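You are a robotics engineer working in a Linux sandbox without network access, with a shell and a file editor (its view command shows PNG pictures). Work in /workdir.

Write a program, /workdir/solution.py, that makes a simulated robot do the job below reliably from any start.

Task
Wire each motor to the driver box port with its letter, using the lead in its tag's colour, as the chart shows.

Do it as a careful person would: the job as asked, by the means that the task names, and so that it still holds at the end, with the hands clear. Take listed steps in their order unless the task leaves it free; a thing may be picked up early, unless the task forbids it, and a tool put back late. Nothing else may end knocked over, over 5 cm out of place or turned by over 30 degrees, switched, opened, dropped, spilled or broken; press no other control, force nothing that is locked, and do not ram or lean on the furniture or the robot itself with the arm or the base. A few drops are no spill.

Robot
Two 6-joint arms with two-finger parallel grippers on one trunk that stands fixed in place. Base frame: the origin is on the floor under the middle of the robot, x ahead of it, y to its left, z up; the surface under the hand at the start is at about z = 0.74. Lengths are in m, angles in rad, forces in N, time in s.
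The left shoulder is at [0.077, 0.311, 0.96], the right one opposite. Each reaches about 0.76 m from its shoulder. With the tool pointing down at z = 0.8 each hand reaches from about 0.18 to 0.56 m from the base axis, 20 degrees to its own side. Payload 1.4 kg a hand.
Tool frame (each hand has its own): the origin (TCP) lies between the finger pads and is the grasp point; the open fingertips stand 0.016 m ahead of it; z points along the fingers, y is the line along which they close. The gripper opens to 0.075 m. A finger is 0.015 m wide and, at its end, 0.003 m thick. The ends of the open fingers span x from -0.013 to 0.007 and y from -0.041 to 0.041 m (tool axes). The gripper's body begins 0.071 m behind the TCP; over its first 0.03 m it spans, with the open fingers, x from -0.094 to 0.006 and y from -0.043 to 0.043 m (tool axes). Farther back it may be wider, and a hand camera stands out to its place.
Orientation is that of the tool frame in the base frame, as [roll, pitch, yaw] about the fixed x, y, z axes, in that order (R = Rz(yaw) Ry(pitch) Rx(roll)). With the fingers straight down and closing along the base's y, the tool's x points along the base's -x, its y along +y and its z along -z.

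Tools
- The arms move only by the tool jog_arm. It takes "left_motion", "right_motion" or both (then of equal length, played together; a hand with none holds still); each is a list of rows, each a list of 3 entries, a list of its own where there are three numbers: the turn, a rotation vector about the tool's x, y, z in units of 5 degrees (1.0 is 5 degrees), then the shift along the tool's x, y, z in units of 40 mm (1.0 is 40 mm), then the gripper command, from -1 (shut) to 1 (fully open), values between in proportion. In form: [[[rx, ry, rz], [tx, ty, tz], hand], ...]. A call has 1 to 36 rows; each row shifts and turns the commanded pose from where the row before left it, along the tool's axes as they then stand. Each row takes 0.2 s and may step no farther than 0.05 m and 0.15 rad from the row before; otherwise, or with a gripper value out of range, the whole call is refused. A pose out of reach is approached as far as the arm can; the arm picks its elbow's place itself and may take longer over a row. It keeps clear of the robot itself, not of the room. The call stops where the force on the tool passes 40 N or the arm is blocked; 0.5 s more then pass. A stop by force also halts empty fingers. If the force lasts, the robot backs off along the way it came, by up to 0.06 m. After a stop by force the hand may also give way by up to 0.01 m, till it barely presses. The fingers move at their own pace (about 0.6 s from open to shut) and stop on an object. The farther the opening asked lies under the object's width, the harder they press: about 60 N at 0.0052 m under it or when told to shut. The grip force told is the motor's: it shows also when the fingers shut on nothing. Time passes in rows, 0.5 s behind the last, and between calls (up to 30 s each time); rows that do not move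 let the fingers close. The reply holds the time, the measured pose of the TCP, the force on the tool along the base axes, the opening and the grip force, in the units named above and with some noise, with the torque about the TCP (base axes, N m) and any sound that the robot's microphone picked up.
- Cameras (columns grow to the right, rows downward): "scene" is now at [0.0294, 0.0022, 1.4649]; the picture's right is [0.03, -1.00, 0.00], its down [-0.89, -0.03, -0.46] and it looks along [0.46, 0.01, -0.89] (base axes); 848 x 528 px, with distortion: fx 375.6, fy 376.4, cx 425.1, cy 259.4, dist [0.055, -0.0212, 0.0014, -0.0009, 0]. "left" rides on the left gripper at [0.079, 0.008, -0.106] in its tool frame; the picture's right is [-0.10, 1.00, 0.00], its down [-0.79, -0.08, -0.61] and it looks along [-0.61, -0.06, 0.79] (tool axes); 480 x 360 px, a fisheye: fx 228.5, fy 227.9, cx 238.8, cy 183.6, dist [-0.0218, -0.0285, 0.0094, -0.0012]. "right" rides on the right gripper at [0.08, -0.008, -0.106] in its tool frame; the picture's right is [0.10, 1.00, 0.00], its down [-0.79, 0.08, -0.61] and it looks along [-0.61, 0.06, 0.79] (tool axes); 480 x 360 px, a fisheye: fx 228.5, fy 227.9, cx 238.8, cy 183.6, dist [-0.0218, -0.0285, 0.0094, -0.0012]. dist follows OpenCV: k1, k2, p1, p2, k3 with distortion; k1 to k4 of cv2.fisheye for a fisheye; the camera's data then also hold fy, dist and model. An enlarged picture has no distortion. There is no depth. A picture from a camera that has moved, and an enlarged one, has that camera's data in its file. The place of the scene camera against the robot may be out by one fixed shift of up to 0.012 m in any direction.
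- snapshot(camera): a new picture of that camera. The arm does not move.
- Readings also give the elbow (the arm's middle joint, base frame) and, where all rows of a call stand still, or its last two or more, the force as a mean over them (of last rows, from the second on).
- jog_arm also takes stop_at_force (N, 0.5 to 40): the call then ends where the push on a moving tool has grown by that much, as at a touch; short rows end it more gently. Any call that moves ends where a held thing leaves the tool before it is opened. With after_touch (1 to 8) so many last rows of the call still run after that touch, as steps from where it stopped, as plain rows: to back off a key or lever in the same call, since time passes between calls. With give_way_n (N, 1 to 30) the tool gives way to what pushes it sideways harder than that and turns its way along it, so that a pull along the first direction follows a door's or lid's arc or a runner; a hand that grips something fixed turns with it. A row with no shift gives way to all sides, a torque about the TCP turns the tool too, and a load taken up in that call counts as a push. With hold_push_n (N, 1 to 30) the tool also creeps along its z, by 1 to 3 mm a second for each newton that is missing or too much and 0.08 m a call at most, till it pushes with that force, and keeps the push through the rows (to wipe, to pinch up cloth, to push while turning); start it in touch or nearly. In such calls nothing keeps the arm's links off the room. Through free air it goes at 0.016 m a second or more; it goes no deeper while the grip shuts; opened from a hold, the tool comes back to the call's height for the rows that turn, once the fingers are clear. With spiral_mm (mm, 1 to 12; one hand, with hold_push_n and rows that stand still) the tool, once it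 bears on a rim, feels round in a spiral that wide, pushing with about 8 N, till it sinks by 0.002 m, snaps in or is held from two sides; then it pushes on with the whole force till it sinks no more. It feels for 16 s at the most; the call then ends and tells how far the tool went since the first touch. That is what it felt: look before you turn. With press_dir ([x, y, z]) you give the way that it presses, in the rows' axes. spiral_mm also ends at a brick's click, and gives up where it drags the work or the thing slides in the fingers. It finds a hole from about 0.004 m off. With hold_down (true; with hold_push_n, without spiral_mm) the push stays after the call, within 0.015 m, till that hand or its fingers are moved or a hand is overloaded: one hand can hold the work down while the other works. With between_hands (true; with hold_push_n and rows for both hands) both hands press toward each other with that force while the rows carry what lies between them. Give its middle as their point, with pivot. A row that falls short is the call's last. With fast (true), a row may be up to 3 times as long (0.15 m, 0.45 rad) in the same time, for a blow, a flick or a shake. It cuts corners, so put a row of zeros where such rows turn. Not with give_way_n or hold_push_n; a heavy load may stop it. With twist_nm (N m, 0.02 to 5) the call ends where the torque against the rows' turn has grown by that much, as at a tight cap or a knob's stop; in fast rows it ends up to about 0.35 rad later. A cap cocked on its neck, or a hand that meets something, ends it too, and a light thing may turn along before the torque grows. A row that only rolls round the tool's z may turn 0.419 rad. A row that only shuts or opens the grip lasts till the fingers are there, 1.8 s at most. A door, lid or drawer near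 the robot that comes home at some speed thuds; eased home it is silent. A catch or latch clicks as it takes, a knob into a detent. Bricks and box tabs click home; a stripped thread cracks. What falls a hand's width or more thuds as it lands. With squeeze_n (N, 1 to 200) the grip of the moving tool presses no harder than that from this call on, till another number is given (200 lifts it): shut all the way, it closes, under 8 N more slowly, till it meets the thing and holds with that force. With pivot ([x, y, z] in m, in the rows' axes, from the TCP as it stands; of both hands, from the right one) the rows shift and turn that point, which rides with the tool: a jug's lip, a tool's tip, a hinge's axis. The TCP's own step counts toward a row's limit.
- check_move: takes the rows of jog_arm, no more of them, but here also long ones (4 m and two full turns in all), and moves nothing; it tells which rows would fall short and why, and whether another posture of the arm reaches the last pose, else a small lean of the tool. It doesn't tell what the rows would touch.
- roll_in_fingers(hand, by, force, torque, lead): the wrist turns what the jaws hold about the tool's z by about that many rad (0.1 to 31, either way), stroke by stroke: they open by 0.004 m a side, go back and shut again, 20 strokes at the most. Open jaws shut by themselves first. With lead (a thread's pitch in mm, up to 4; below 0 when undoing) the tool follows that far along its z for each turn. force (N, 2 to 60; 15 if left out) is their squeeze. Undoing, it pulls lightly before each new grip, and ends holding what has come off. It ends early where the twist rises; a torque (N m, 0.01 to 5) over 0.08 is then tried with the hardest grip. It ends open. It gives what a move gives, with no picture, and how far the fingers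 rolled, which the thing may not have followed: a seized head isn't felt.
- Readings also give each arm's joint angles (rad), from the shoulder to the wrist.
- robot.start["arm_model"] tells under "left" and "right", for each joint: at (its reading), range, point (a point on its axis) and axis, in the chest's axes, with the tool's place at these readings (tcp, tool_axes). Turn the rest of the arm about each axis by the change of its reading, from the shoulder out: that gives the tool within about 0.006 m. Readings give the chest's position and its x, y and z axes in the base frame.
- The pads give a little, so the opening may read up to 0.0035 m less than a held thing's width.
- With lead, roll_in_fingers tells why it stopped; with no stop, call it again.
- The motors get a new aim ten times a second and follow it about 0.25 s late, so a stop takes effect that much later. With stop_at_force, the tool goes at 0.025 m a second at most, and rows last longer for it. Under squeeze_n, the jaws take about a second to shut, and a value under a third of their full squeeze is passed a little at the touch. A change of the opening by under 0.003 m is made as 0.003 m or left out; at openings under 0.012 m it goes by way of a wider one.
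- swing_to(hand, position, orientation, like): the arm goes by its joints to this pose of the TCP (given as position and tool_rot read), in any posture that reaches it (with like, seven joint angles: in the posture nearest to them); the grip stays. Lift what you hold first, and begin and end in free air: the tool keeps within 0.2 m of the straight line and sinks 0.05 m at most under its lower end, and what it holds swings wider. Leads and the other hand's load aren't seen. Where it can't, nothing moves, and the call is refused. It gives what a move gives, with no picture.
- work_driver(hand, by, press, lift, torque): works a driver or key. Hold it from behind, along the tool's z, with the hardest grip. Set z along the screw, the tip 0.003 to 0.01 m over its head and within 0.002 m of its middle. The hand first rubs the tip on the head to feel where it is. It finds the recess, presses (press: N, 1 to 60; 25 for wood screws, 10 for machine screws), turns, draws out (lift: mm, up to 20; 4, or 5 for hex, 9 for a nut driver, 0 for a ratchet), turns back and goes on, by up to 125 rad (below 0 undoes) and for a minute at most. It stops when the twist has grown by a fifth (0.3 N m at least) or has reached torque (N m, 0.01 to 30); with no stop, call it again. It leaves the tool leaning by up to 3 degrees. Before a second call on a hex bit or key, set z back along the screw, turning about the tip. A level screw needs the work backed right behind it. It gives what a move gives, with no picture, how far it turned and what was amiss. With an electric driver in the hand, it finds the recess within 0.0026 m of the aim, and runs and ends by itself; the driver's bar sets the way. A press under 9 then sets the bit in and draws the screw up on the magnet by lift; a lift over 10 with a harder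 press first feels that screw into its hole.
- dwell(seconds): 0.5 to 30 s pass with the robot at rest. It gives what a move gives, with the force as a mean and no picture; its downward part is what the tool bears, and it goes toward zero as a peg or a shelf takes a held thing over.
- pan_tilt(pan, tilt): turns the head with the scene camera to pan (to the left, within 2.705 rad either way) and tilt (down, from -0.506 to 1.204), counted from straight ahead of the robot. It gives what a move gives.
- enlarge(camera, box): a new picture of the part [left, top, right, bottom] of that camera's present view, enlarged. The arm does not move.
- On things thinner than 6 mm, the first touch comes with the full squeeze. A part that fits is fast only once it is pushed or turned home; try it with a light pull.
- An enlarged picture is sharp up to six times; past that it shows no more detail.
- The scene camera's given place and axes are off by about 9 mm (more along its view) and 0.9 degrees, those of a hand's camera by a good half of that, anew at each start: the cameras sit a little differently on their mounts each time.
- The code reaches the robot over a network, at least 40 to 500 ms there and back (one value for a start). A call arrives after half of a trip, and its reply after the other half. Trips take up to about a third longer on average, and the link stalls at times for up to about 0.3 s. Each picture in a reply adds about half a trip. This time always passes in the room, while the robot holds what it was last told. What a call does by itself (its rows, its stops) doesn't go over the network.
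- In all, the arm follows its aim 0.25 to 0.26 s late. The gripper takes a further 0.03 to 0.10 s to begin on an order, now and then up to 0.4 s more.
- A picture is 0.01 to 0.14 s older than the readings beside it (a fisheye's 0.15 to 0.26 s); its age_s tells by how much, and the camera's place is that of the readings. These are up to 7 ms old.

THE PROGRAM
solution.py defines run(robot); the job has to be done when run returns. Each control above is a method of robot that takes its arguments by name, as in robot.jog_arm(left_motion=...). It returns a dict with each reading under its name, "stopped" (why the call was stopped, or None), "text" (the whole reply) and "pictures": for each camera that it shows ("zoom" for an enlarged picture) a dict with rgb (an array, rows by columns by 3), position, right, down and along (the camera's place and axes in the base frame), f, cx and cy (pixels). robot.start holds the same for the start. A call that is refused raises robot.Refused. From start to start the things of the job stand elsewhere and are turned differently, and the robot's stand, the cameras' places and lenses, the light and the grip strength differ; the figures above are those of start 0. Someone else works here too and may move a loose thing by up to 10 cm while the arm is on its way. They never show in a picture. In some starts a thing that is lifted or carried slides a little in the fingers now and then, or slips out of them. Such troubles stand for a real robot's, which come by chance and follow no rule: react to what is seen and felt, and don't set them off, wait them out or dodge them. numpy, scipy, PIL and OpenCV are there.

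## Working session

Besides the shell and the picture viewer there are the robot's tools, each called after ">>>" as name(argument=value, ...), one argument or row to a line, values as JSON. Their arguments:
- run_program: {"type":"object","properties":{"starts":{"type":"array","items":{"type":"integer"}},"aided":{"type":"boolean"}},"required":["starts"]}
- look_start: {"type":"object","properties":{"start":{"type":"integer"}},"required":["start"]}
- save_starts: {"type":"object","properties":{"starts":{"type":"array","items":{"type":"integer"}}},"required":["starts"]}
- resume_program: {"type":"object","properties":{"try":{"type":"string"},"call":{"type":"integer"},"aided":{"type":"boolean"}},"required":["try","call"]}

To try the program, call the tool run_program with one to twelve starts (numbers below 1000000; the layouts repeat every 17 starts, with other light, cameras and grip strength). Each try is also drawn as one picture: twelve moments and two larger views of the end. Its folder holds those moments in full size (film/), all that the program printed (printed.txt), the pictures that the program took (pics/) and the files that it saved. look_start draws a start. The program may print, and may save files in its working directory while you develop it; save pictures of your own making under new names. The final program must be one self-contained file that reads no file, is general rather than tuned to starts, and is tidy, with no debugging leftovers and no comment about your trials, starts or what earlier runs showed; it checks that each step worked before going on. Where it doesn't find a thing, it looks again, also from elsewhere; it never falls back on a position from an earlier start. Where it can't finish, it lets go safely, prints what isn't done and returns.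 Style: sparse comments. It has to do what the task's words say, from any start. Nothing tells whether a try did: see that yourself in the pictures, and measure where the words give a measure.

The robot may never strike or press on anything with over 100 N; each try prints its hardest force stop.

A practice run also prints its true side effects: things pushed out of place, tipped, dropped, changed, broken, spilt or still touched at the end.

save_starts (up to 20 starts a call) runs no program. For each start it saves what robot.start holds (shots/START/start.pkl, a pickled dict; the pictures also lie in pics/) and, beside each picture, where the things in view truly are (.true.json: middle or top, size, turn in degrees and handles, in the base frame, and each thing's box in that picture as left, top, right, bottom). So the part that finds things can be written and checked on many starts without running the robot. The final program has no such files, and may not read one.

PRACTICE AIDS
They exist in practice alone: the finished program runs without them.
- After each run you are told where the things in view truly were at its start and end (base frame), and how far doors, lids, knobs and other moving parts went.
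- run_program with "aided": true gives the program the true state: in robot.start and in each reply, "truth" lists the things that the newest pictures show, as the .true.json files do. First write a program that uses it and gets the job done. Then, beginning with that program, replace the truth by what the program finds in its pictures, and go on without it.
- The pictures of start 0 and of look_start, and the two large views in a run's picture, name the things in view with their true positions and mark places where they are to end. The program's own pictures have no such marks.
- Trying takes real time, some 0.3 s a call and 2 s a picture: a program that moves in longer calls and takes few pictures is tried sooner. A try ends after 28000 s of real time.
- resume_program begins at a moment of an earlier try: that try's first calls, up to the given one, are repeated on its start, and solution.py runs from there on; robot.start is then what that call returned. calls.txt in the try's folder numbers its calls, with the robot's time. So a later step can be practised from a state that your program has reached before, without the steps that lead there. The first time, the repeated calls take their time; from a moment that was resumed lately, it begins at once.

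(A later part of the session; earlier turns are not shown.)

```bash
cd /workdir; cat src/e_hand.py src/f_bench.py
```

```text
JOINTS = [0, 1, 3, 4, 5, 6]
STIFFNESS = np.array([80.0, 80.0, 80.0, 10.0, 10.0, 10.0])  # N m per rad
DOWNWARD = np.diag([-1.0, 1.0, -1.0])


class Setback(Exception):
    """A step did not go as planned, so the scene has to be looked at anew."""


def leaning(yaw, lean):
    """The tool pointing down and forward by lean, with its camera behind it."""
    return turn([0, 0, yaw]) @ turn([0, -lean, 0]) @ DOWNWARD


def lifted(frame, height):
    return pose(at=(0, 0, height)) @ frame


def between(start, end, share):
    rot = start[:3, :3] @ turn(share * turn_of(start[:3, :3].T @ end[:3, :3]))
    return pose(rot, start[:3, 3] + share * (end[:3, 3] - start[:3, 3]))


def gap(start, end):
    return norm(end[:3, 3] - start[:3, 3]), norm(turn_of(start[:3, :3].T @ end[:3, :3]))


class Arm:
    def __init__(self, start, side):
        model = start["arm_model"][side]
        chest = pose(np.array(start["chest axes"]).T, start["chest position"])
        self.home = np.array(model["at"])[JOINTS]
        self.limits = np.array(model["range"])[JOINTS]
        self.points = apply(chest, np.array(model["point"])[JOINTS])
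        self.axes = unit(np.array(model["axis"])[JOINTS] @ chest[:3, :3].T)
        self.tool = chest @ pose(turn(turn_of(np.array(model["tool_axes"]).T)), model["tcp"])

    def forward(self, angles):
        frame, points, axes = np.eye(4), [], []
        for point, axis, rot in zip(self.points, self.axes, turn(self.axes * (angles - self.home)[:, None])):
            points.append(apply(frame, point))
            axes.append(frame[:3, :3] @ axis)
            frame = frame @ pose(rot, point - rot @ point)
        return frame @ self.tool, np.array(points), np.array(axes)

    def solve(self, target, angles=None):
        """Joint angles for a tool pose, or None where it is out of reach."""
        if angles is None:
            toward = target[:2, 3] - self.points[0, :2]
            swing = np.arctan2(toward[1], toward[0]) * self.axes[0, 2]
            angles = np.array([swing, 0.6, 1.8, 0.4, 1.57, 0.0])
        for _ in range(25):
            frame, points, axes = self.forward(angles)
            miss = np.r_[target[:3, 3] - frame[:3, 3], 0.3 * turn_of(target[:3, :3] @ frame[:3, :3].T)]
            if norm(miss) < 2e-5:
                return angles
            jacobian = np.r_[np.cross(axes, frame[:3, 3] - points).T, 0.3 * axes.T]
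            change = jacobian.T @ np.linalg.solve(jacobian @ jacobian.T + 1e-5 * np.eye(6), miss)
            angles = np.clip(angles + change * min(1.0, 0.6 / np.abs(change).max()), *self.limits.T)
        return None

    def ease(self, target):
        """How far (rad) the pose keeps from the joints' ends and a stretched elbow; below 0 out of reach."""
        angles = self.solve(target)
        if angles is None:
            return -1.0
        room = np.minimum(angles - self.limits[:, 0], self.limits[:, 1] - angles)
        return float(min(3 * room.min(), angles[2] - 0.35))


class Hand:
    """One arm. Poses given to it are true ones; its readings are off by offset and skew."""

    def __init__(self, robot, side):
        self.robot, self.side = robot, side
        self.sign = 1 if side == "left" else -1
        self.arm = Arm(robot.start, side)
        self.read(robot.start)
        self.aim = self.sensed.copy()
        self.order = min(self.opening, FULL_OPENING)
        self.camera = inverse(self.sensed) @ camera_pose(robot.start["pictures"][side])
        self.offset, self.skew, self.lag = np.zeros(3), np.eye(3), np.zeros(3)
        self.held, self.strayed = None, False
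        self.rest = pose(leaning(0, 0.3), (0.2, self.sign * 0.53, 1.0))
        self.gate = pose(leaning(0, 0.2), (0.37, self.sign * 0.33, 0.94))
        self.lens = View(robot.start["pictures"][side])

    def read(self, reply):
        self.reply = reply
        rot = Rotation.from_euler("xyz", reply[self.side + "_tool_rot"]).as_matrix()
        self.sensed = pose(rot, reply[self.side + "_position"])
        self.opening = reply[self.side + "_gripper_width"]

    @property
    def tool(self):
        return pose(self.sensed[:3, :3] @ self.skew, self.sensed[:3, 3] + self.offset)

    def as_read(self, tool):
        return pose(tool[:3, :3] @ self.skew.T, tool[:3, 3] - self.offset)

    def learn(self, tool):
        """Takes in the tool's true pose as a picture showed it."""
        self.skew = self.sensed[:3, :3].T @ tool[:3, :3]
        self.offset = tool[:3, 3] - self.sensed[:3, 3]

    def rows(self, aims):
        grip = float(np.clip(2 * self.order / FULL_OPENING - 1, -1, 1))
        steps = [inverse(start) @ end for start, end in zip([self.aim] + aims, aims)]
        return {self.side + "_motion": [[(turn_of(step[:3, :3]) / np.radians(5)).tolist(), (step[:3, 3] / 0.04).tolist(), grip]
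                                        for step in steps]}

    def jog(self, aims, may_stop=False):
        """Plays a row for each aim, or several where one would be too long; returns what was heard."""
        steps, heard = [], ""
        for start, aim in zip([self.aim] + aims, aims):
            count = max(1, int(np.ceil(np.max(np.divide(gap(start, aim), (0.049, 0.145))))))
            steps += [between(start, aim, (i + 1) / count) for i in range(count)]
        for first in range(0, len(steps), 36):
            batch = steps[first:first + 36]
            reply = self.robot.jog_arm(**self.rows(batch))
            self.read(reply)
            self.aim, heard = batch[-1], heard + str(reply.get("heard", ""))
            if reply["stopped"] or "out of reach" in reply["text"]:
                self.read(self.robot.dwell(seconds=0.6))
                self.aim, self.lag, self.strayed = self.sensed, np.zeros(3), True
                if may_stop:
                    break
                raise Setback(f"the {self.side} arm did not get there: {reply['stopped'] or 'out of reach'}")
        return heard

    def round_body(self, tool):
        """The stops between the hand's rest and a pose that keep the arm off the trunk."""
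        return [self.gate] if self.sign * tool[1, 3] < 0.3 else []

    def could_go(self, *tools):
        """Asks the robot whether the hand can go from rest through these poses and back."""
        aims = [self.as_read(tool) for tool in (*self.round_body(tools[0]), *tools, *self.round_body(tools[-1]), self.rest)]
        try:
            return "fall short" not in self.robot.check_move(**self.rows(aims))["text"]
        except self.robot.Refused:
            return False

    def park(self):
        if gap(self.sensed, self.rest)[0] > 0.05:
            with suppress(Setback):
                self.move(lifted(self.tool, max(0.0, TABLE_Z + 0.1 - self.tool[2, 3])), *self.round_body(self.tool), self.rest)
        if self.strayed:
            self.read(self.robot.swing_to(hand=self.side, position=self.rest[:3, 3].tolist(),
                                          orientation=Rotation.from_matrix(self.rest[:3, :3]).as_euler("xyz").tolist(),
                                          like=np.insert(self.arm.solve(self.rest), 2, 0).tolist()))
            self.strayed = bool(self.reply["stopped"])
            self.aim = self.sensed if self.strayed else self.rest

    def move(self, *tools, speed=0.24, may_stop=False):
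        """Goes through true tool poses on straight lines, starting and ending gently."""
        stops = [self.aim] + [self.as_read(tool) for tool in tools]
        lengths = [max(shift / (0.2 * speed), angle / min(0.14, 0.8 * speed), 1e-6)
                   for shift, angle in itertools.starmap(gap, zip(stops, stops[1:]))]
        marks = np.r_[0, np.cumsum(lengths)]
        count = int(np.ceil(marks[-1] + (1.5 if marks[-1] > 1 else 0)))
        pace = np.minimum(np.minimum(np.arange(count), np.arange(count)[::-1]) * 0.4 + 0.45, 1)
        aims = []
        for mark in np.cumsum(pace) / pace.sum() * marks[-1]:
            leg = min(np.searchsorted(marks, mark), len(lengths)) - 1
            aims.append(between(stops[leg], stops[leg + 1], (mark - marks[leg]) / lengths[leg]))
        self.lag = np.zeros(3)
        self.jog(aims, may_stop)
        if self.strayed:  # after a stop, only a rest in free air tells where the command lies
            self.aim = self.sensed

    def creep(self, tool, tolerance=np.inf):
        """A short step, with the command led by as much as the soft joints have stayed behind."""
        for _ in range(4):
            goal = pose(at=self.lag) @ self.as_read(tool)
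            count = int(gap(self.aim, goal)[0] / 0.015) + 1
            self.jog([between(self.aim, goal, (i + 1) / count) for i in range(count)])
            miss = tool[:3, 3] - self.tool[:3, 3]
            self.lag = np.clip(self.lag + 0.75 * miss, -0.012, 0.012)
            if norm(miss) < tolerance:
                break

    def pressing(self, tool, force, point):
        """The aim at which the joints, bent by a force at point, leave the tool in its pose."""
        angles = self.arm.solve(self.as_read(tool))
        if angles is None:
            raise Setback("the socket is out of reach")
        _, points, axes = self.arm.forward(angles)
        torques = np.cross(axes, point - self.offset - points) @ force
        return pose(at=self.lag) @ self.arm.forward(angles + torques / STIFFNESS)[0]

    def set_opening(self, opening):
        self.order = opening
        self.jog([self.aim], may_stop=True)

    def can_reach(self, *tools):
        return all(self.arm.ease(self.as_read(tool)) > 0.12 for tool in tools)

    def view(self, picture):
        view = View(picture, self.tool @ self.camera)
        for hull in hand_hulls(self.opening):
            block(view, apply(self.tool, hull), 0.8 * MM)
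        return view

    def look(self):
        return self.view(self.robot.snapshot(camera=self.side)["pictures"][self.side])

    def look_closely(self, point, half_width):
        self.lens.camera = self.tool @ self.camera
        middle = np.clip(self.lens.project(point), 60, self.lens.size - 60)
        half = np.clip(half_width * self.lens.focal[0] / norm(point - self.lens.eye), 30, 120)
        box = np.r_[np.maximum(middle - half, 0), np.minimum(middle + half, self.lens.size)]
        return self.view(self.robot.enlarge(camera=self.side, box=[int(v) for v in box])["pictures"]["zoom"])

    def find_fingers(self):
        """Corrects the camera's place on the tool from where it sees the fingertips."""
        view = self.look_closely(apply(self.tool, APEX), self.opening / 2 + 0.025)
        view.camera, view.blocked = self.camera, 0 * view.blocked
        parts = [(finger_edges(self.opening), "grey")]
        toward = unit(APEX - view.eye)
        across = unit(np.cross(toward, FRONT))
        shifts = grid(np.arange(-20, 21, 2), np.arange(-13, 14), np.arange(-13, 14)) * MM
        frame = best_shift(view, parts, np.eye(4), shifts @ [toward, across, np.cross(toward, across)], 0.7 * MM)
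        fit = fit_model([view], lambda eye: parts, frame, [0.01] * 3 + [0.004] * 3, stages=(2, 1.4, 1, 1))
        if fit.share > 0.7:
            self.camera = inverse(fit.frame) @ self.camera
        return fit.share > 0.7
TABLE_Z = 0.74
HEAD_POSES = ((0.0, 1.03), (0.25, 0.95), (-0.25, 0.95), (0.0, 0.8))
TABLE_HALVES = [grid((-0.3, 0.32), ys, [0]) for ys in ((-0.06, 0.66), (-0.66, 0.06))]


class Lead:
    """One connection to make: its two sockets, by their y on the rig, and what was last seen of its lead."""

    def __init__(self, colour, letter, motor, port):
        self.colour, self.letter, self.motor, self.port = colour, letter, motor, port
        self.snapped, self.seated, self.stuck = set(), [], []
        self.plugs, self.points = [], np.zeros((0, 3))
        self.changes_side = None
        self.moves = self.misses = self.asides = 0

    @property
    def empty(self):
        return [y for y in sorted((self.motor, self.port), reverse=True) if y not in self.seated]


class Bench:
    """The table as the head camera shows it. The rig's place in that picture defines the true frame."""

    def __init__(self, robot):
        self.robot = robot
        self.rig, self.leads = None, []
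        self.head_turns = 0

    def picture(self, points=None):
        if points is None:
            view = View(self.robot.snapshot(camera="scene")["pictures"]["scene"])
        else:
            view = View(self.robot.enlarge(camera="scene", box=pixel_box(self.lens, points))["pictures"]["zoom"])
        view.camera = self.correction @ view.camera
        return view

    def find_rig(self, pan, tilt):
        self.robot.pan_tilt(pan=pan, tilt=tilt)
        self.correction = np.eye(4)
        self.lens = self.picture()
        leeway = [0.02] * 5 + [0.05]
        guess = box_candidates(self.lens, TABLE_Z)[0]
        view = self.picture(apply(guess, grid((-0.03, 0.1), (-0.28, 0.28), (0, 0.07))))
        fit = fit_model([view], RigModel(), guess, leeway)
        ports, motors, colours = read_labels([view], fit.frame)
        model = RigModel(ports)
        fit = fit_model([view], model, fit.frame, leeway)
        note('rig', show(fit.frame), '%.2f %d' % (fit.share, fit.support), ports, motors, colours)  #D
        if fit.share < 0.55:
            return False
        if self.rig is None:
            self.rig, self.model = flat(*fit.frame[:2, 3], TABLE_Z, heading(fit.frame)), model
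            self.leads = [Lead(colour, letter, y, PORT_Y[ports.index(letter)])
                          for colour, letter, y in zip(colours, motors, MOTOR_Y)]
        self.correction = self.rig @ inverse(fit.frame)
        self.lens.camera = self.correction @ self.lens.camera
        return True

    def look_anew(self):
        """Turns the head to its next pose that shows the rig."""
        for _ in HEAD_POSES:
            self.head_turns += 1
            if self.find_rig(*HEAD_POSES[(self.head_turns - 1) % len(HEAD_POSES)]):
                return True
        return False

    def seat(self, y):
        return self.rig @ pose(at=(-PLUG_BODY[1, 0], y, SOCKET_Z))

    def local(self, points):
        return apply(inverse(self.rig), points)

    def solids(self):
        """Boxes in the rig's frame: the rig and the plugs that sit in it, with the start of their cables."""
        stub = np.array([(-50, -8, 25), (0, 8, 42)]) * MM
        return np.array(list(RIG_SOLIDS) + [at_y(stub, y) for lead in self.leads for y in lead.seated + lead.stuck])

    def hide_rig(self, view):
        for solid in self.solids():
            block(view, apply(self.rig, corners(solid)), 1.5 * MM)

    def hide_chart(self, view):
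        """Blocks the large pale things in the view; returns the part of the table that they cover."""
        pale = ((view.layer("white") > 1.3 * GREY) & (view.blocked < 0.01)).astype(np.uint8)
        pale = cv2.morphologyEx(pale, cv2.MORPH_CLOSE, np.ones((17, 17), np.uint8))
        pale = cv2.morphologyEx(pale, cv2.MORPH_OPEN, np.ones((19, 19), np.uint8))
        view.blocked[cv2.dilate(pale, np.ones((5, 5), np.uint8)) > 0] = 1
        rows, columns = np.nonzero(pale[::5, ::5])
        points = on_level(view, 5 * np.c_[columns, rows], TABLE_Z) if len(rows) else np.zeros((0, 3))
        return points[self.local(points)[:, 0] > BOX[1, 0] - 0.02]

    def survey(self):
        self.views = [self.picture(apply(self.rig, half)) for half in TABLE_HALVES]
        for lead in self.leads:
            taken = [y for y in (lead.motor, lead.port) if self.shows_plug(lead.colour, self.seat(y))]
            lead.seated = [y for y in taken if self.shortfall(lead.colour, y) < (2.6 if y in lead.snapped else 1.4) * MM]
            lead.stuck = [y for y in taken if y not in lead.seated]
        for view in self.views:
            self.hide_rig(view)
        self.chart = cKDTree(np.concatenate([self.hide_chart(view) for view in self.views])[:, :2])
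        for lead in self.leads:
            points = np.concatenate([coloured_points(view.only(lead.colour), lead.colour, TABLE_Z + CABLE_RADIUS)
                                     for view in self.views])
            lead.points, lead.plugs = without_specks(points[self.local(points)[:, 0] < 0.3]), []

    def view_of(self, frame):
        return min(self.views, key=lambda view: norm(view.project(frame[:3, 3]) - view.size / 2))

    def shows_plug(self, colour, plug):
        view = self.view_of(plug)
        top = apply(plug, grid(np.arange(-9, 8, 2) * MM, (-4 * MM, 0, 4 * MM), [PLUG_BODY[1, 2]]))
        share = sample(view.tint(colour), view.project(top)).mean()
        if 0.2 < share < 0.9: note('seated?', colour, share)  #D
        return share > 0.5

    def shortfall(self, colour, y):
        """How far a plug that sits in its socket stands short of home."""
        view = self.view_of(self.seat(y))
        rig = fit_model([view], self.model, self.rig, [0.002] * 3 + [0.005] * 3, stages=(1.4, 1)).frame
        seat = rig @ inverse(self.rig) @ self.seat(y)
        fit = fit_plug(view.only(colour), colour, [seat @ pose(at=(-2 * MM, 0, 0))], [0.005, 0.003, 0.0003, 0.02, 0.02, 0.15])
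        if (inverse(seat) @ fit.frame)[0, 3] < -1.4 * MM: note('short', colour, y, show(inverse(seat) @ fit.frame), fit.share)  #D
        return -(inverse(seat) @ fit.frame)[0, 3]

    def find_plugs(self, lead):
        leeway = [0.01, 0.01, 0.0005, 0.02, 0.02, 0.2]
        fits = [fit for view in self.views for fit in find_plugs(view.only(lead.colour), lead.colour, TABLE_Z, leeway)]
        lead.plugs = []
        for fit in sorted(fits, key=lambda fit: -fit.votes):
            if len(lead.plugs) < len(lead.empty) and all(gap(fit.frame, plug)[0] > 0.011 for plug in lead.plugs):
                lead.plugs.append(flat(*fit.frame[:2, 3], TABLE_Z + PLUG_BODY[1, 2], heading(fit.frame)))
                note('plug', lead.colour, show(inverse(self.rig) @ fit.frame), '%.2f %.2f' % (fit.share, fit.agreement))  #D

    def others(self, lead):
        return np.concatenate([other.points for other in self.leads if other is not lead])

    def distance_to_rig(self, points):
        solids, local = self.solids(), self.local(points)[:, None]
        return norm(np.maximum(np.maximum(solids[:, 0] - local, local - solids[:, 1]), 0)).min(1)

    def clearance(self, points):
        """How near each point comes to the rig, its plugs or the chart."""
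        return np.minimum(self.distance_to_rig(points), self.chart.query(points[:, :2])[0] - 0.008)

    def hides(self, points, eye):
        return hidden_by(self.solids(), self.local(points), self.local(eye), -3 * MM).any()
```

```bash
cd /workdir; cat src/d_leads.py; cat exp/t9.py exp/t14.py exp/dbg.py exp/offline.py exp/t7.py exp/brief.py exp/L.sh
```

```text
class Patch:
    """The pixels around a place where a plug may be, for judging poses by the colours they predict."""

    def __init__(self, view, colour, centre):
        self.eye = view.eye
        across = unit(np.cross(centre - view.eye, view.camera[:3, 1]))
        steps = np.arange(-30, 30.1, 1.2) * MM
        points = centre + grid(steps, steps) @ [across, np.cross(unit(centre - view.eye), across)]
        pixels = view.project(points)
        self.rays, self.seen = unit(points - view.eye), view.sees(pixels, 0)
        tint, rgb = sample(view.tint(colour), pixels), sample(view.rgb, pixels)
        pale = np.clip((rgb.min(1) / GREY - 1.0) / 0.3, 0, 1)
        dark = np.clip((0.8 - rgb.max(1) / GREY) / 0.25, 0, 1)
        self.votes = (2 * np.c_[tint, pale, dark, tint] - 1) * (1, 1.5, 1.5, 0.7) * self.seen[:, None]

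    def match(self, plug):
        """The sum of the votes for a plug in that pose, and the share of its pixels that agree."""
        hits = ray_hits([PLUG_BODY, PLUG_NOSE, PLUG_CONE, PLUG_TAIL], apply(inverse(plug), self.eye), self.rays @ plug[:3, :3])
        covered = np.isfinite(hits.min(1)) & self.seen
        votes = self.votes[covered, hits[covered].argmin(1)]
        return float(votes.sum()), float(np.sum(votes > 0) / max(len(votes), 40))


def on_level(view, pixels, z):
    rays = view.rays(pixels)
    return view.eye + rays * ((z - view.eye[2]) / np.minimum(rays[:, 2], -0.02))[:, None]


def thick_spots(view, colour, z):
    """The middles, at height z, of the patches of a colour that are too thick to be cable."""
    mask = ((view.tint(colour) > 0.5) & (view.blocked < 0.01)).astype(np.uint8)
    if not len(rows):
        return np.zeros((0, 3))
    pixels = np.c_[columns, rows]
    size = norm(on_level(view, pixels, z) - view.eye) / view.focal[0]
    width = 2 * int(4.5 * MM / np.median(size)) + 1
    bridged = cv2.morphologyEx(mask, cv2.MORPH_CLOSE, np.ones((width, width), np.uint8)) & (view.blocked > 0.01)
    filled = cv2.morphologyEx(mask | bridged, cv2.MORPH_CLOSE, np.ones((3, 3), np.uint8))
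    cores = np.zeros_like(mask)
    cores[rows, columns] = (cv2.distanceTransform(filled, cv2.DIST_L2, 5)[rows, columns] - 0.5) * size > 3.7 * MM
    cores = cv2.morphologyEx(cores, cv2.MORPH_CLOSE, np.ones((width, width), np.uint8)) & (cores | bridged)
    _, labels, stats, _ = cv2.connectedComponentsWithStats(cores)
    middles = []
    for label in np.argsort(-stats[1:, cv2.CC_STAT_AREA])[:8] + 1:
        core = np.argwhere(labels == label)[:, ::-1]
        middles.append(core.mean(0))
        along = (core - core.mean(0)) @ np.linalg.svd(core - core.mean(0), full_matrices=False)[2][0]
        if np.ptp(along) * norm(on_level(view, core[:1], z) - view.eye) > 0.025 * view.focal[0]:  # two plugs that touch
            middles += [core[along > 0].mean(0), core[along < 0].mean(0)]
    return on_level(view, np.array(middles), z) if middles else np.zeros((0, 3))


def fit_plug(view, colour, guesses, leeway):
    """Refines the guesses that match best; returns the best fit, with its match as agreement."""
    patch = Patch(view, colour, guesses[0][:3, 3])
    model, fits = PlugModel(colour), []
    for guess in sorted(guesses, key=lambda plug: -patch.match(plug)[0])[:3]:
        across = unit(np.cross(guess[:3, 3] - view.eye, UP))
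        steps = np.arange(-5, 5.1, 0.7) * MM
        shifts = grid(steps, steps) @ [across, np.cross(UP, across)]
        guess = best_shift(view, model(apply(inverse(guess), view.eye)), guess, shifts, 0.7 * MM)
        fit = fit_model([view], model, guess, leeway)
        fit.votes, fit.agreement = patch.match(fit.frame)
        fits.append(fit)
    return max(fits, key=lambda fit: fit.votes * (0.5 + fit.share))


def lying_poses(middle, table_z):
    """A plug flat on the table, on its broad or its narrow side, in every direction."""
    return [flat(*middle[:2], table_z + height, yaw) @ pose(turn([roll, 0, 0]))
            for roll, height in ((0, PLUG_BODY[1, 2]), (np.pi / 2, PLUG_BODY[1, 1]))
            for yaw in np.radians(np.arange(0, 360, 12))]


def find_plugs(view, colour, table_z, leeway):
    """The plugs of a colour that lie on the table, the surest first."""
    spots = thick_spots(view, colour, table_z + PLUG_BODY[1, 2])
    fits = [fit_plug(view, colour, lying_poses(spot, table_z), leeway) for spot in spots]
    found = []
    for fit in sorted(fits, key=lambda fit: -fit.agreement - fit.share):
        if fit.agreement > 0.75 and fit.share > 0.5 and all(gap(fit.frame, other.frame)[0] > 0.011 for other in found):
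            found.append(fit)
    return found


def plug_near(view, colour, expected):
    """The plug that lies about as expected, though it may be propped up by its cable; or None."""
    z = expected[2, 3]
    spots = [spot for spot in thick_spots(view, colour, z) if norm(spot - expected[:3, 3]) < 0.035]
    tilts = [pose(Rotation.from_euler("xyz", angles, degrees=True).as_matrix())
             for angles in grid((-25, 0, 25), (-12, 0, 12, 24), (-12, 0, 12))]
    found = []
    for spot in sorted(spots, key=lambda spot: norm(spot - expected[:3, 3]))[:3]:
        level = flat(*spot, heading(expected))
        found.append(fit_plug(view, colour, [level], [0.01] * 3 + [0.08, 0.08, 0.2]))
        if found[-1].share < 0.85 or found[-1].agreement < 0.88:
            found.append(fit_plug(view, colour, [level @ tilt for tilt in tilts], [0.01] * 3 + [0.2] * 3))
    return max((fit for fit in found if fit.share > 0.55 and fit.agreement > 0.7), default=None,
               key=lambda fit: fit.share + fit.agreement - np.dot(gap(fit.frame, expected), (5, 0.2)))


def coloured_points(view, colour, z):
    """Where the view shows a colour, if that lies at height z; about one point in each square millimetre."""
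    rows, columns = np.nonzero((view.tint(colour) > 0.5) & (view.blocked < 0.01))
    if not len(rows):
        return np.zeros((0, 3))
    points = on_level(view, np.c_[columns, rows], z)
    return points[np.unique(np.round(points[:, :2] / MM), axis=0, return_index=True)[1]]


def without_specks(points):
    """Drops small lone groups, as come up where two other colours meet."""
    if not len(points):
        return points
    tree = cKDTree(points)
    groups = connected_components(tree.sparse_distance_matrix(tree, 5 * MM))[1]
    return points[np.bincount(groups)[groups] > 70]


def distances(points, others):
    """How far each point lies from the nearest of others, seen from above."""
    points = np.asarray(points, float)
    if not len(others):
        return np.full(points.shape[:-1], np.inf)
    return cKDTree(np.asarray(others)[:, :2]).query(points[..., :2])[0]


def depths(points, outline):
    """How far each point lies inside the convex hull of outline, seen from above; below 0 outside."""
    sides = ConvexHull(outline[:, :2], qhull_options="QJ").equations
    return -(points[:, :2] @ sides[:, :2].T + sides[:, 2]).max(1)


def strands(points):
    """Frames on the cable's middle line, with x along it, wherever the points form one thin line."""
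    if not len(points):
        return []
    tree, found = cKDTree(points), []
    for seed in points[np.unique(np.round(points[:, :2] / (5 * MM)), axis=0, return_index=True)[1]]:
        near = points[tree.query_ball_point(seed, 9 * MM)]
        if len(near) < 18:
            continue
        spread, axes = np.linalg.eigh(np.cov(near[:, :2].T))
        if spread[0] < (2.1 * MM) ** 2 and spread[1] > (4 * MM) ** 2:
            found.append(flat(*near.mean(0), np.arctan2(axes[1, 1], axes[0, 1])))
    return found
exec(open('/workdir/exp/offline.py').read())
# usage: t9.py run:ck ... -> top view of the surveys
ims=[]
for a in sys.argv[1:]:
    run,n=a.split(':'); J=job_at(run,int(n)); J.bench.survey()
    for l in J.bench.leads:
        if l.empty: J.bench.find_plugs(l)
    ims.append(draw(J,size=2))
tile(ims,'tmp/a.png',2)
exec(open('/workdir/exp/offline.py').read())
import re
note=lambda *a:None
# t14.py run:ck ... : state before (pale) and after (strong) the step at that checkpoint, with the logged way
ims=[]
for a in sys.argv[1:]:
    run,n=a.split(':'); n=int(n); cks=sorted(int(f.split('/')[-1][:-4]) for f in glob.glob(f'/workdir/runs/{run}/ck/*.pkl')); m=cks[cks.index(n)+1]
    A,B=job_at(run,n),job_at(run,m)
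    line=[l for l in open(f'/workdir/runs/{run}/log.txt') if re.match(r'\[(\d+) \S+ (TOW|CARRY)',l) and n<=int(l[1:].split()[0])<m]
    way=[]
    if line:
        v=np.array([[float(x) for x in g.split()] for g in re.findall(r'\[([-\d\. ]+)\]',line[0])]); way=[A.bench.rig@flat(*v[i]/1000,np.radians(v[i+1][2]+(180 if 'TOW' in line[0] else 0))) for i in range(0,len(v),2)]
    for J in (A,B):
        for l in J.bench.leads: l.plugs=[]
    a_,b_=draw(A,size=2),draw(B,[way] if way else [],size=2)
    im=np.where((b_<250).any(2,keepdims=True),b_,(255-(255-a_.astype(int))*0.3)).astype('u1')
    y=A.bench.local(way[0][:3,3])[1] if way else 0
    im=np.ascontiguousarray(im[20:290,:330] if y>0.2 else im[20:290,330:] if y<-0.2 else im[20:290,165:495]); cv2.putText(im,a[4:],(3,12),0,0.45,(0,0,0)); ims.append(im)
tile(ims,'tmp/a.png',4)
import pickle, os, time, copy
np.set_printoptions(precision=1,suppress=True,linewidth=200)
LOG=open('log.txt','w')
REC=None; FILM=False; STRICT=False; LIMIT=0
def note(*a): print('[%d %.0fs]'%((REC.n,REC.t) if REC else (0,0)),*a,file=LOG,flush=True)
def show(T): return '%s %s'%(T[:3,3]*1000,np.degrees(Rotation.from_matrix(T[:3,:3]).as_euler('xyz')))
class Recorder:
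    def __init__(self,robot,n=0):
        global REC
        self.robot,self.n,self.start,self.Refused=robot,n,robot.start,robot.Refused; self.f=open('replies.pkl','wb'); REC=self; self.job=None; self.truth=[]; self.colour=''; self.t=0
    def __getattr__(self,name):
        fn=getattr(self.robot,name)
        def call(**kw):
            self.n+=1
            r=fn(**kw)
            if name=='check_move':
                if 'fall short' in r['text']: note('check',r['text'][:160])
                return r
            self.t=r.get('time_s',self.t); self.truth=r.get('truth') or []
            aims={h.side:(h.aim.copy(),h.tool) for h in self.job.hands} if self.job else None
            pickle.dump((self.n,name,kw,dict({k:v for k,v in r.items() if k not in('pictures',)},cams={k:{a:b for a,b in p.items() if a!='rgb'} for k,p in (r.get('pictures') or {}).items()}),aims),self.f); self.f.flush()
            for k,p in (r.get('pictures') or {}).items():
                os.makedirs('p',exist_ok=True); cv2.imwrite('p/%04d_%s.jpg'%(self.n,kw.get('camera',k)),p['rgb'][...,::-1],[1,92])
            extra=[l for l in r['text'].split('\n') if l.split(':')[0] not in KNOWN and 'joints allow' not in l]
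            if extra and name!='enlarge' and name!='snapshot': note('   SAYS',extra)
            return r
        return call
KNOWN={'stops so far','time_s','chest position','chest axes','head pan, tilt','truth'}|{s+'_'+k for s in('left','right') for k in ('position','tool_rot','contact_force','mean force','ft_torque','gripper_width','grip_force','joint angles','elbow')}
def freeze(o,memo):
    if isinstance(o,cKDTree): return o
    if isinstance(o,Recorder): return ('__robot__',)
    if type(o).__module__==Hand.__module__ and not isinstance(o,Exception):
        if id(o) in memo: return ('__ref__',id(o))
        memo.add(id(o))
        d={k:v for k,v in vars(o).items()}
        if isinstance(o,View): d.update(rgb=np.zeros((2,2,3),'f4'),layers={},blocked=np.zeros((2,2),'f4'))
        if 'reply' in d: d['reply']={k:v for k,v in d['reply'].items() if k!='pictures'}
        return ('__obj__',type(o).__name__,{k:freeze(v,memo) for k,v in d.items()},id(o))
    if isinstance(o,dict): return {k:freeze(v,memo) for k,v in o.items()}
    if isinstance(o,list): return [freeze(v,memo) for v in o]
    return o
def thaw(o,robot,memo):
    if isinstance(o,tuple) and o and isinstance(o[0],str):
        if o[0]=='__robot__': return robot
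        if o[0]=='__ref__': return memo[o[1]]
        if o[0]=='__obj__':
            x=memo[o[3]]=object.__new__(globals()[o[1]]); x.__dict__.update({k:thaw(v,robot,memo) for k,v in o[2].items()}); return x
    if isinstance(o,dict): return {k:thaw(v,robot,memo) for k,v in o.items()}
    if isinstance(o,list): return [thaw(v,robot,memo) for v in o]
    return o
def checkpoint(job,tag=''):
    os.makedirs('ck',exist_ok=True); pickle.dump(freeze(job,set()),open('ck/%d.pkl'%REC.n,'wb')); note('CHECKPOINT',REC.n,tag)
def restore(robot,run,n):
    rec=Recorder(robot,n); rec.job=thaw(pickle.load(open('/workdir/runs/%s/ck/%d.pkl'%(run,n),'rb')),rec,{}); return rec.job
def eul(T): return np.degrees(Rotation.from_matrix(T[:3,:3]).as_euler('xyz'))
def true(hand):
    ps=[x for x in REC.truth if x['name']==REC.colour+' plug']
    if not ps: return ''
    p=min(ps,key=lambda x:norm(np.array(x['centre'])-hand.sensed[:3,3])); return 'TRUE %s %s %s'%(np.array(p['centre'])*1000,p.get('yaw'),p.get('tilt'))
# offline helpers: load a checkpointed job with its survey pictures
exec(open('/workdir/exp/lib.py').read())
def note(*a): print(*a)
def show(T): return '%s %s'%((T[:3,3]*1000).round(0),eul(T).round(0))
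src=open('/workdir/exp/dbg.py').read()
exec(src[src.index('def thaw'):src.index('def checkpoint')])
def picture(run,n,R=None):
    R=R or replies(run); x=[x for x in R if x[0]==n][0]
    (k,p),=x[3]['cams'].items(); p=dict(p); p['rgb']=cv2.imread(glob.glob(f'/workdir/runs/{run}/p/{n:04d}_*')[0])[...,::-1]; return p
class Replay:
    def __init__(self,run,n): self.run,self.n,self.R=run,n,replies(run)
    Refused=KeyError
    def check_move(self,**k): return {'text':'every row is in reach'}
    def enlarge(self,camera,box): self.n+=1; return {'pictures':{'zoom':picture(self.run,self.n,self.R)}}
    def snapshot(self,camera): self.n+=1; return {'pictures':{camera:picture(self.run,self.n,self.R)}}
def job_at(run,n):
    J=thaw(pickle.load(open(f'/workdir/runs/{run}/ck/{n}.pkl','rb')),Replay(run,n-2),{})
    for l in J.bench.leads:
        for k,v in dict(snapped=l.__dict__.get('latched',set()),stuck=[],moves=0,misses=0,asides=0).items(): l.__dict__.setdefault(k,v)
    for h in J.hands: h.__dict__.setdefault('gate',pose(leaning(0, 0.2), (0.37, h.sign * 0.33, 0.94)))
    for h in J.hands: h.__dict__.setdefault('rest',pose(leaning(0, 0.3), (0.2, h.sign * 0.53, 1.0)))
    return J
RGB={'red':(220,0,0),'yellow':(200,170,0),'green':(0,160,0),'blue':(0,60,230)}
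def draw(J,ways=(),size=1.5):
    b=J.bench; im=np.full((int(620/size),int(1320/size),3),255,'u1')
    def P(p): x,y,_=b.local(p); return (int((0.66-y)*1000/size),int((0.32-x)*1000/size))
    for p in b.chart.data: cv2.circle(im,P(np.r_[p,0.74]),1,(200,200,200))
    for s in b.solids(): cv2.rectangle(im,P(apply(b.rig,s[0])),P(apply(b.rig,s[1])),(0,0,0))
    cv2.line(im,P(apply(b.rig,(-.22,-1,0))),P(apply(b.rig,(-.22,1,0))),(150,150,150))
    for l in b.leads:
        for p in l.points: cv2.circle(im,P(p),0,RGB[l.colour])
        for T in l.plugs: cv2.arrowedLine(im,P(apply(T,(-.02,0,0))),P(apply(T,(.03,0,0))),(0,0,0))
    for way in ways:
        cv2.polylines(im,[np.array([P(T[:3,3]) for T in way])],False,(255,0,255))
        for T in way: cv2.line(im,P(T[:3,3]),P(apply(T,(-.02,0,0))),(0,180,180))
    return im
exec(open('/workdir/exp/offline.py').read())
# usage: t7.py run:ck[:colour] ... -> what the planner would do (pale: predicted lead after a tow)
note=lambda *a:None
ims=[]
for a in sys.argv[1:]:
    run,n,*col=a.split(':'); J=job_at(run,int(n)); J.bench.survey(); ways=[]; after=[]
    todo=[l for l in J.bench.leads if l.empty]; R=inverse(J.bench.rig)
    f=lambda T:'(%d,%d,%d)'%(*(R@T)[:2,3]*1000,np.degrees(heading(R@T)))
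    for l in ([l for l in todo if l.colour in col] if col else [min(todo,key=J.urgency)]):
        t=time.time(); m=J.planner.next_move(l)
        if isinstance(m,Tow): s='TOW %s %s %s>%s'%(m.lead.colour,m.hand.side,f(m.grip),f(m.way[-1])); ways.append([m.grip]+m.way); after.append((m.lead.colour,apply(m.move,m.lead.points)))
        elif m: s='CARRY %s %s lean %d %s %s>%s'%(m.lead.colour,m.hand.side,round(np.degrees(np.arcsin(m.grasp[0,2]))),m.socket,f(m.plug),f((m.way or [m.plug])[-1])); ways.append([m.plug]+m.way)
        else: s='none'
        print(a[4:],l.colour,len(l.plugs),s,'%.1fs'%(time.time()-t))
    im=draw(J,ways,size=2.2)
    for c,pts in after:
        for x,y,_ in J.bench.local(pts[::6]): cv2.circle(im,(int((0.66-y)*1000/2.2),int((0.32-x)*1000/2.2)),0,tuple(int(255-(255-v)*0.6) for v in RGB[c]))
    cv2.putText(im,a[4:],(3,35),0,0.45,(0,0,0)); ims.append(im[20:262])
tile(ims,'tmp/a.png',2)
import sys,re
# brief.py run_startS [from [to]]: compact log
run=sys.argv[1]; lo=int(sys.argv[2]) if len(sys.argv)>2 else 0; hi=int(sys.argv[3]) if len(sys.argv)>3 else 1e9
out=''
for l in open(f'/workdir/runs/{run}/log.txt'):
    m=re.match(r'\[(\d+) (\d+)s\] +(\S+) ?(.*)',l)
    if not m: continue
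    n,t,k,r=m.groups()
    if not lo<=int(n)<=hi: continue
    nums=lambda s:[round(float(v)) for v in re.findall(r'-?\d+\.?\d*',s)]
    if k=='CHECKPOINT': out+=f'\n#{n} {t}s'
    elif k in('CARRY','TOW'):
        w=r.split(' ',3 if k=='CARRY' else 2); v=nums(w[-1]); out+=f" {k} {w[0]} {w[1][0]} {w[2][:6] if k=='CARRY' else ''} ({v[0]},{v[1]},{v[5]}°)>({v[-6]},{v[-5]},{v[-1]}°)"
    elif k=='SETBACK': out+=f' !!{n} {r[:60]}'
    elif k=='pushed': v=nums(r); out+=f" {v[3]}N:{v[0]}"+('S' if r.endswith('True') else '')+('(stop)' if 'stop' in r else '')
    elif k=='touched': v=nums(r); out+=f" t({v[1]},{v[2]})"
    elif k=='short': out+=f' short {r[:28]}'
    elif k=='pulled': out+=f"/{nums(r)[0]}"
    elif k=='wiggled': out+=f" w{nums(r)[0]}"
    elif k=='seated?': out+=f' seated?{r[:12]}'
    elif k=='SAYS':
        for x in eval(r):
            if not x.startswith(('stops so far','heard: snap')): out+=f' [{n}:{x[:90]}]'
    elif k not in('plug','rig','wide','offset','held','place','near','before','seen','cable','gripped','SAYS','check'): out+=f' {k} {r[:80]}'
lines=out.split('\n'); N=int(__import__('os').environ.get('N',16))
if __import__('os').environ.get('BAD'): lines=[l for l in lines if re.search(r'!!|\[|seated|short|TOW|15N|stop|t\(.*t\(',l)]+lines[-1:]
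print(run,'\n'.join(l[:230] for l in lines[:N]), '...(%d more)'%(len(lines)-N) if len(lines)>N else '')
L () 
{ 
    awk -v a=$2 -v b=$3 '{n=substr($1,2)+0; if(n>=a&&n<=b) print}' runs/$1/log.txt | grep -v "stops so far: [0-9]*, the hardest at [0-9]* N.\]$" | cut -c1-${4:-150}
}
```

```bash
cd /workdir; ls runs | tail -30; ls runs/028_start23/p | head -30; ls runs/028_start23/ck | sort -n | head -30; ls shots
```

```text
023_start5
023_start6
023_start9
024_start2
025_start2
026_start2
027_start0
027_start1
027_start10
027_start11
027_start12
027_start13
027_start14
027_start15
027_start16
027_start2
027_start6
027_start8
028_start20
028_start21
028_start22
028_start23
028_start24
028_start26
028_start27
028_start28
028_start30
028_start32
028_start33
028_start40
0004_scene.jpg
0005_scene.jpg
0007_left.jpg
0008_left.jpg
0009_left.jpg
0012_right.jpg
0013_right.jpg
0014_right.jpg
0016_scene.jpg
0017_scene.jpg
0021_right.jpg
0029_scene.jpg
0030_scene.jpg
0035_right.jpg
0043_scene.jpg
0044_scene.jpg
0047_right.jpg
0049_right.jpg
0051_right.jpg
0054_right.jpg
0059_scene.jpg
0060_scene.jpg
0063_right.jpg
0065_right.jpg
0067_right.jpg
0070_right.jpg
0072_right.jpg
0073_right.jpg
0076_right.jpg
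0079_right.jpg
17.pkl
30.pkl
44.pkl
60.pkl
94.pkl
130.pkl
211.pkl
224.pkl
237.pkl
253.pkl
362.pkl
375.pkl
411.pkl
446.pkl
458.pkl
470.pkl
482.pkl
494.pkl
545.pkl
564.pkl
581.pkl
593.pkl
610.pkl
624.pkl
637.pkl
682.pkl
701.pkl
720.pkl
739.pkl
753.pkl
0
1
10
11
12
13
14
15
16
2
3
4
5
6
7
8
9
```

```bash
cd /workdir; N=14 python3 exp/brief.py 028_start23; N=14 python3 exp/brief.py 028_start40; N=10 python3 exp/brief.py 027_start6
```

```text
028_start23 
#17 18s TOW green r  (-85,-330,-120°)>(-154,-387,-95°)
#30 37s TOW green r  (-150,-406,145°)>(-188,-497,168°)
#44 55s CARRY red r None (-26,-310,19°)>(-80,79,45°)
#60 75s CARRY red r 0.019 (-18,-192,-42°)>(-58,19,0°) t(0,0) 11N:-1/-2 15N:2S/-1
#94 113s CARRY green r -0.057 (-68,-110,-47°)>(-58,-57,0°) t(0,0) 11N:-2/-3 15N:2S/1
#130 152s CARRY green r -0.142 (-138,-195,-62°)>(-58,-142,0°) t(-2,-1) 11N:-8/-21 t(0,-1) 11N:-7/-16 t(0,-1) 11N:0S/-2
#211 222s TOW blue l  (-18,301,-128°)>(-188,301,-127°)
#224 242s TOW blue l  (-131,278,139°)>(-170,309,129°)
#237 261s CARRY blue l None (-1,266,10°)>(-80,-99,-25°)
#253 281s CARRY blue r -0.019 (-85,90,43°)>(-58,-19,0°) t(12,5) 11N:-7/-14 t(2,-2) 11N:-6/-19 t(1,0) 11N:-7/-20 t(0,0) 11N:2S/0
#362 372s TOW red l  (-96,-25,-136°)>(-125,141,-168°) [370:heard: pop, pop]
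#375 393s CARRY red l 0.019 (-46,157,33°)>(-58,19,0°) t(1,0) 11N:-1/-4 15N:2S/0
#411 432s CARRY blue r -0.019 (-74,-1,-10°)>(-58,-19,0°) t(1,0) 11N:-3/-6 15N:1S/-2 ...(19 more)
028_start40 
#17 19s TOW green r  (-85,-330,-116°)>(-155,-388,-92°)
#30 38s TOW green r  (-144,-405,147°)>(-169,-507,176°)
#44 57s CARRY red r None (-14,-308,23°)>(-80,79,45°)
#60 78s CARRY red r 0.019 (-18,-185,-42°)>(-58,19,0°) t(-1,0) 11N:-1/-4 15N:2S/0
#96 118s CARRY green r -0.057 (-73,-130,-65°)>(-58,-57,0°) t(-1,0) 11N:1S/-1
#128 153s CARRY green r -0.142 (-134,-178,-59°)>(-58,-142,0°) t(0,0) 11N:-2S/-3
#162 188s TOW blue l  (-18,301,-129°)>(-188,301,-127°)
#175 206s CARRY blue l None (-18,282,21°)>(-80,-79,-25°)
#192 228s CARRY blue l -0.019 (-74,113,38°)>(-58,-19,0°) !!216 the fingers do not get around the blue plug
#219 254s CARRY blue l -0.019 (-74,113,38°)>(-58,-19,0°) !!243 the fingers do not get around the blue plug
#246 279s TOW blue l  (-219,17,126°)>(-204,106,92°)
#259 301s CARRY blue l -0.019 (-29,121,11°)>(-58,-19,0°) t(0,0) 11N:0S/-2
#314 350s CARRY red l 0.22 (-60,95,32°)>(-58,220,0°) t(0,0) 11N:-2S/-2 ...(15 more)
027_start6 
#17 18s TOW green r  (-87,-334,-112°)>(-157,-392,-88°)
#29 35s TOW yellow l  (-104,353,175°)>(-143,385,159°)
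#42 52s TOW yellow l  (-148,372,154°)>(-157,420,136°) [48:stopped in row 5 (left hand): the force on the tool passed its limit at 40 N (the readings]
#57 72s TOW green r  (-144,-408,149°)>(-182,-500,172°)
#70 87s CARRY red r None (-21,-313,19°)>(-80,79,45°)
#86 106s CARRY red r 0.019 (-16,-211,-52°)>(-58,19,0°) t(-1,0) 11N:2S/0
#122 141s TOW blue l  (-18,273,128°)>(-178,331,112°)
#134 158s CARRY blue l None (-25,265,3°)>(-80,-59,-45°)
#150 178s CARRY blue l -0.019 (-48,154,37°)>(-58,-19,0°) t(0,1) 11N:-3S/-5 ...(23 more)
```

```bash
cd /workdir; python3 -c "
import cv2
a=cv2.imread('runs/028_start23/p/0017_scene.jpg'); print(a.shape)
b=cv2.imread('runs/028_start23/p/0016_scene.jpg')
import numpy as np
cv2.imwrite('tmp/a.png',np.vstack([b,a]))"
```

```text
(527, 848, 3)
```

View /workdir/tmp/a.png

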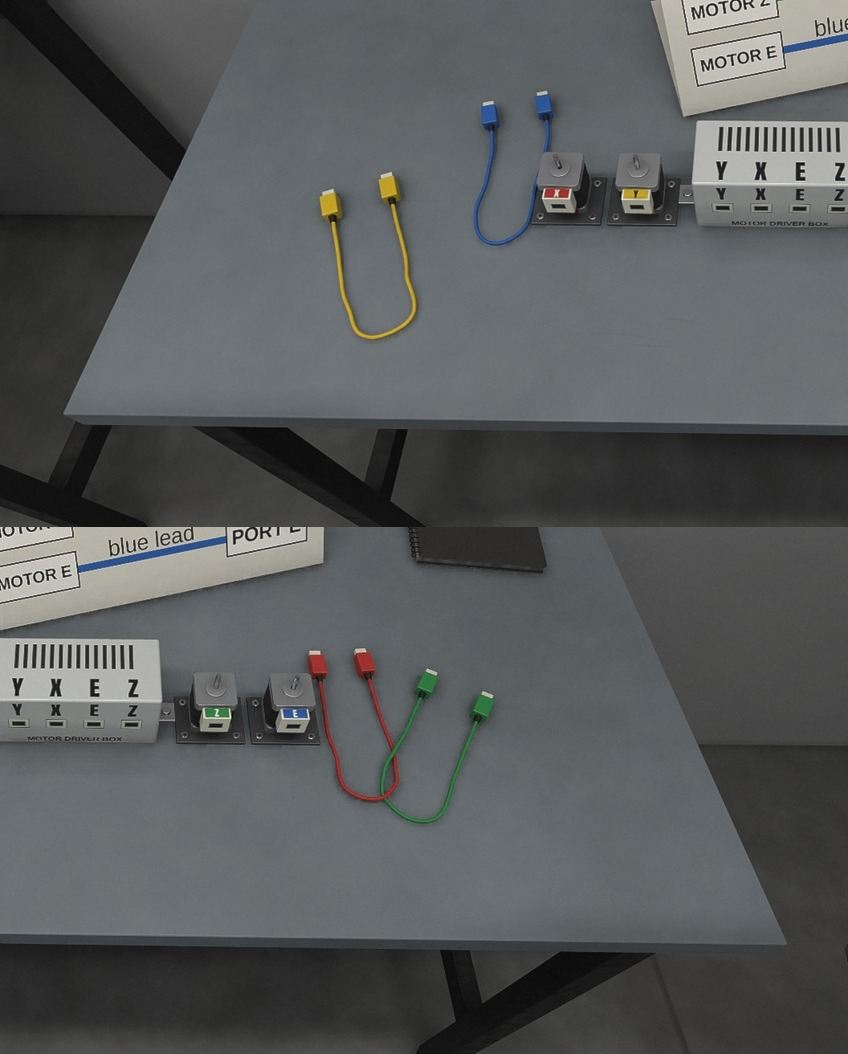

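```bash
cd /workdir; python3 -c "
import cv2
import numpy as np
ims=[]
for r in ['028_start23','028_start40','027_start6']:
    a=cv2.imread('runs/%s/p/0017_scene.jpg'%r)
    ims.append(cv2.resize(a[190:310,340:450],None,fx=3.5,fy=3.5,interpolation=cv2.INTER_CUBIC))
cv2.imwrite('tmp/a.png',np.hstack(ims))"
```

```text
(no output)
```

View /workdir/tmp/a.png

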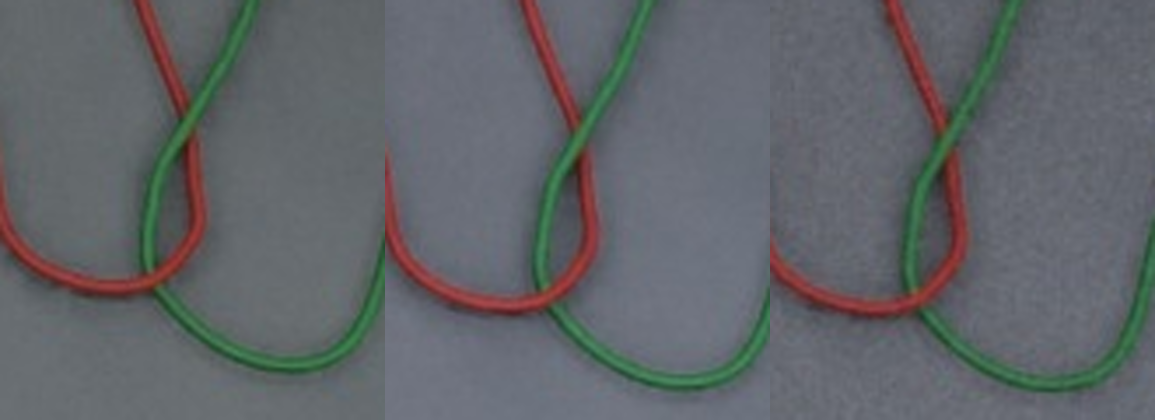

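```bash
cd /workdir; python3 - <<'E'
import cv2,numpy as np,glob
runs={0:'027_start0',1:'027_start1',2:'027_start2',3:'028_start20',4:'028_start21',5:'028_start22',6:'028_start23',7:'028_start24',8:'027_start8',9:'028_start26',10:'027_start10',11:'027_start11',12:'027_start12',13:'027_start13',14:'027_start14',15:'027_start15',16:'027_start16'}
ims=[]
for k,r in runs.items():
    ck=sorted(int(f.split('/')[-1][:-4]) for f in glob.glob(f'runs/{r}/ck/*.pkl'))[0]
    a=cv2.imread(f'runs/{r}/p/{ck-1:04d}_scene.jpg')[60:380,280:600]; b=cv2.imread(f'runs/{r}/p/{ck:04d}_scene.jpg')[60:380,250:570]
    im=cv2.resize(np.hstack([a,b]),None,fx=0.6,fy=0.6,interpolation=cv2.INTER_AREA); cv2.putText(im,str(k),(3,16),0,0.6,(255,255,255),2); ims.append(im)
ims+= [0*ims[0]]*3
cv2.imwrite('tmp/a.png',np.vstack([np.hstack(ims[i:i+4]) for i in range(0,20,4)]))
E
```

```text
(no output)
```

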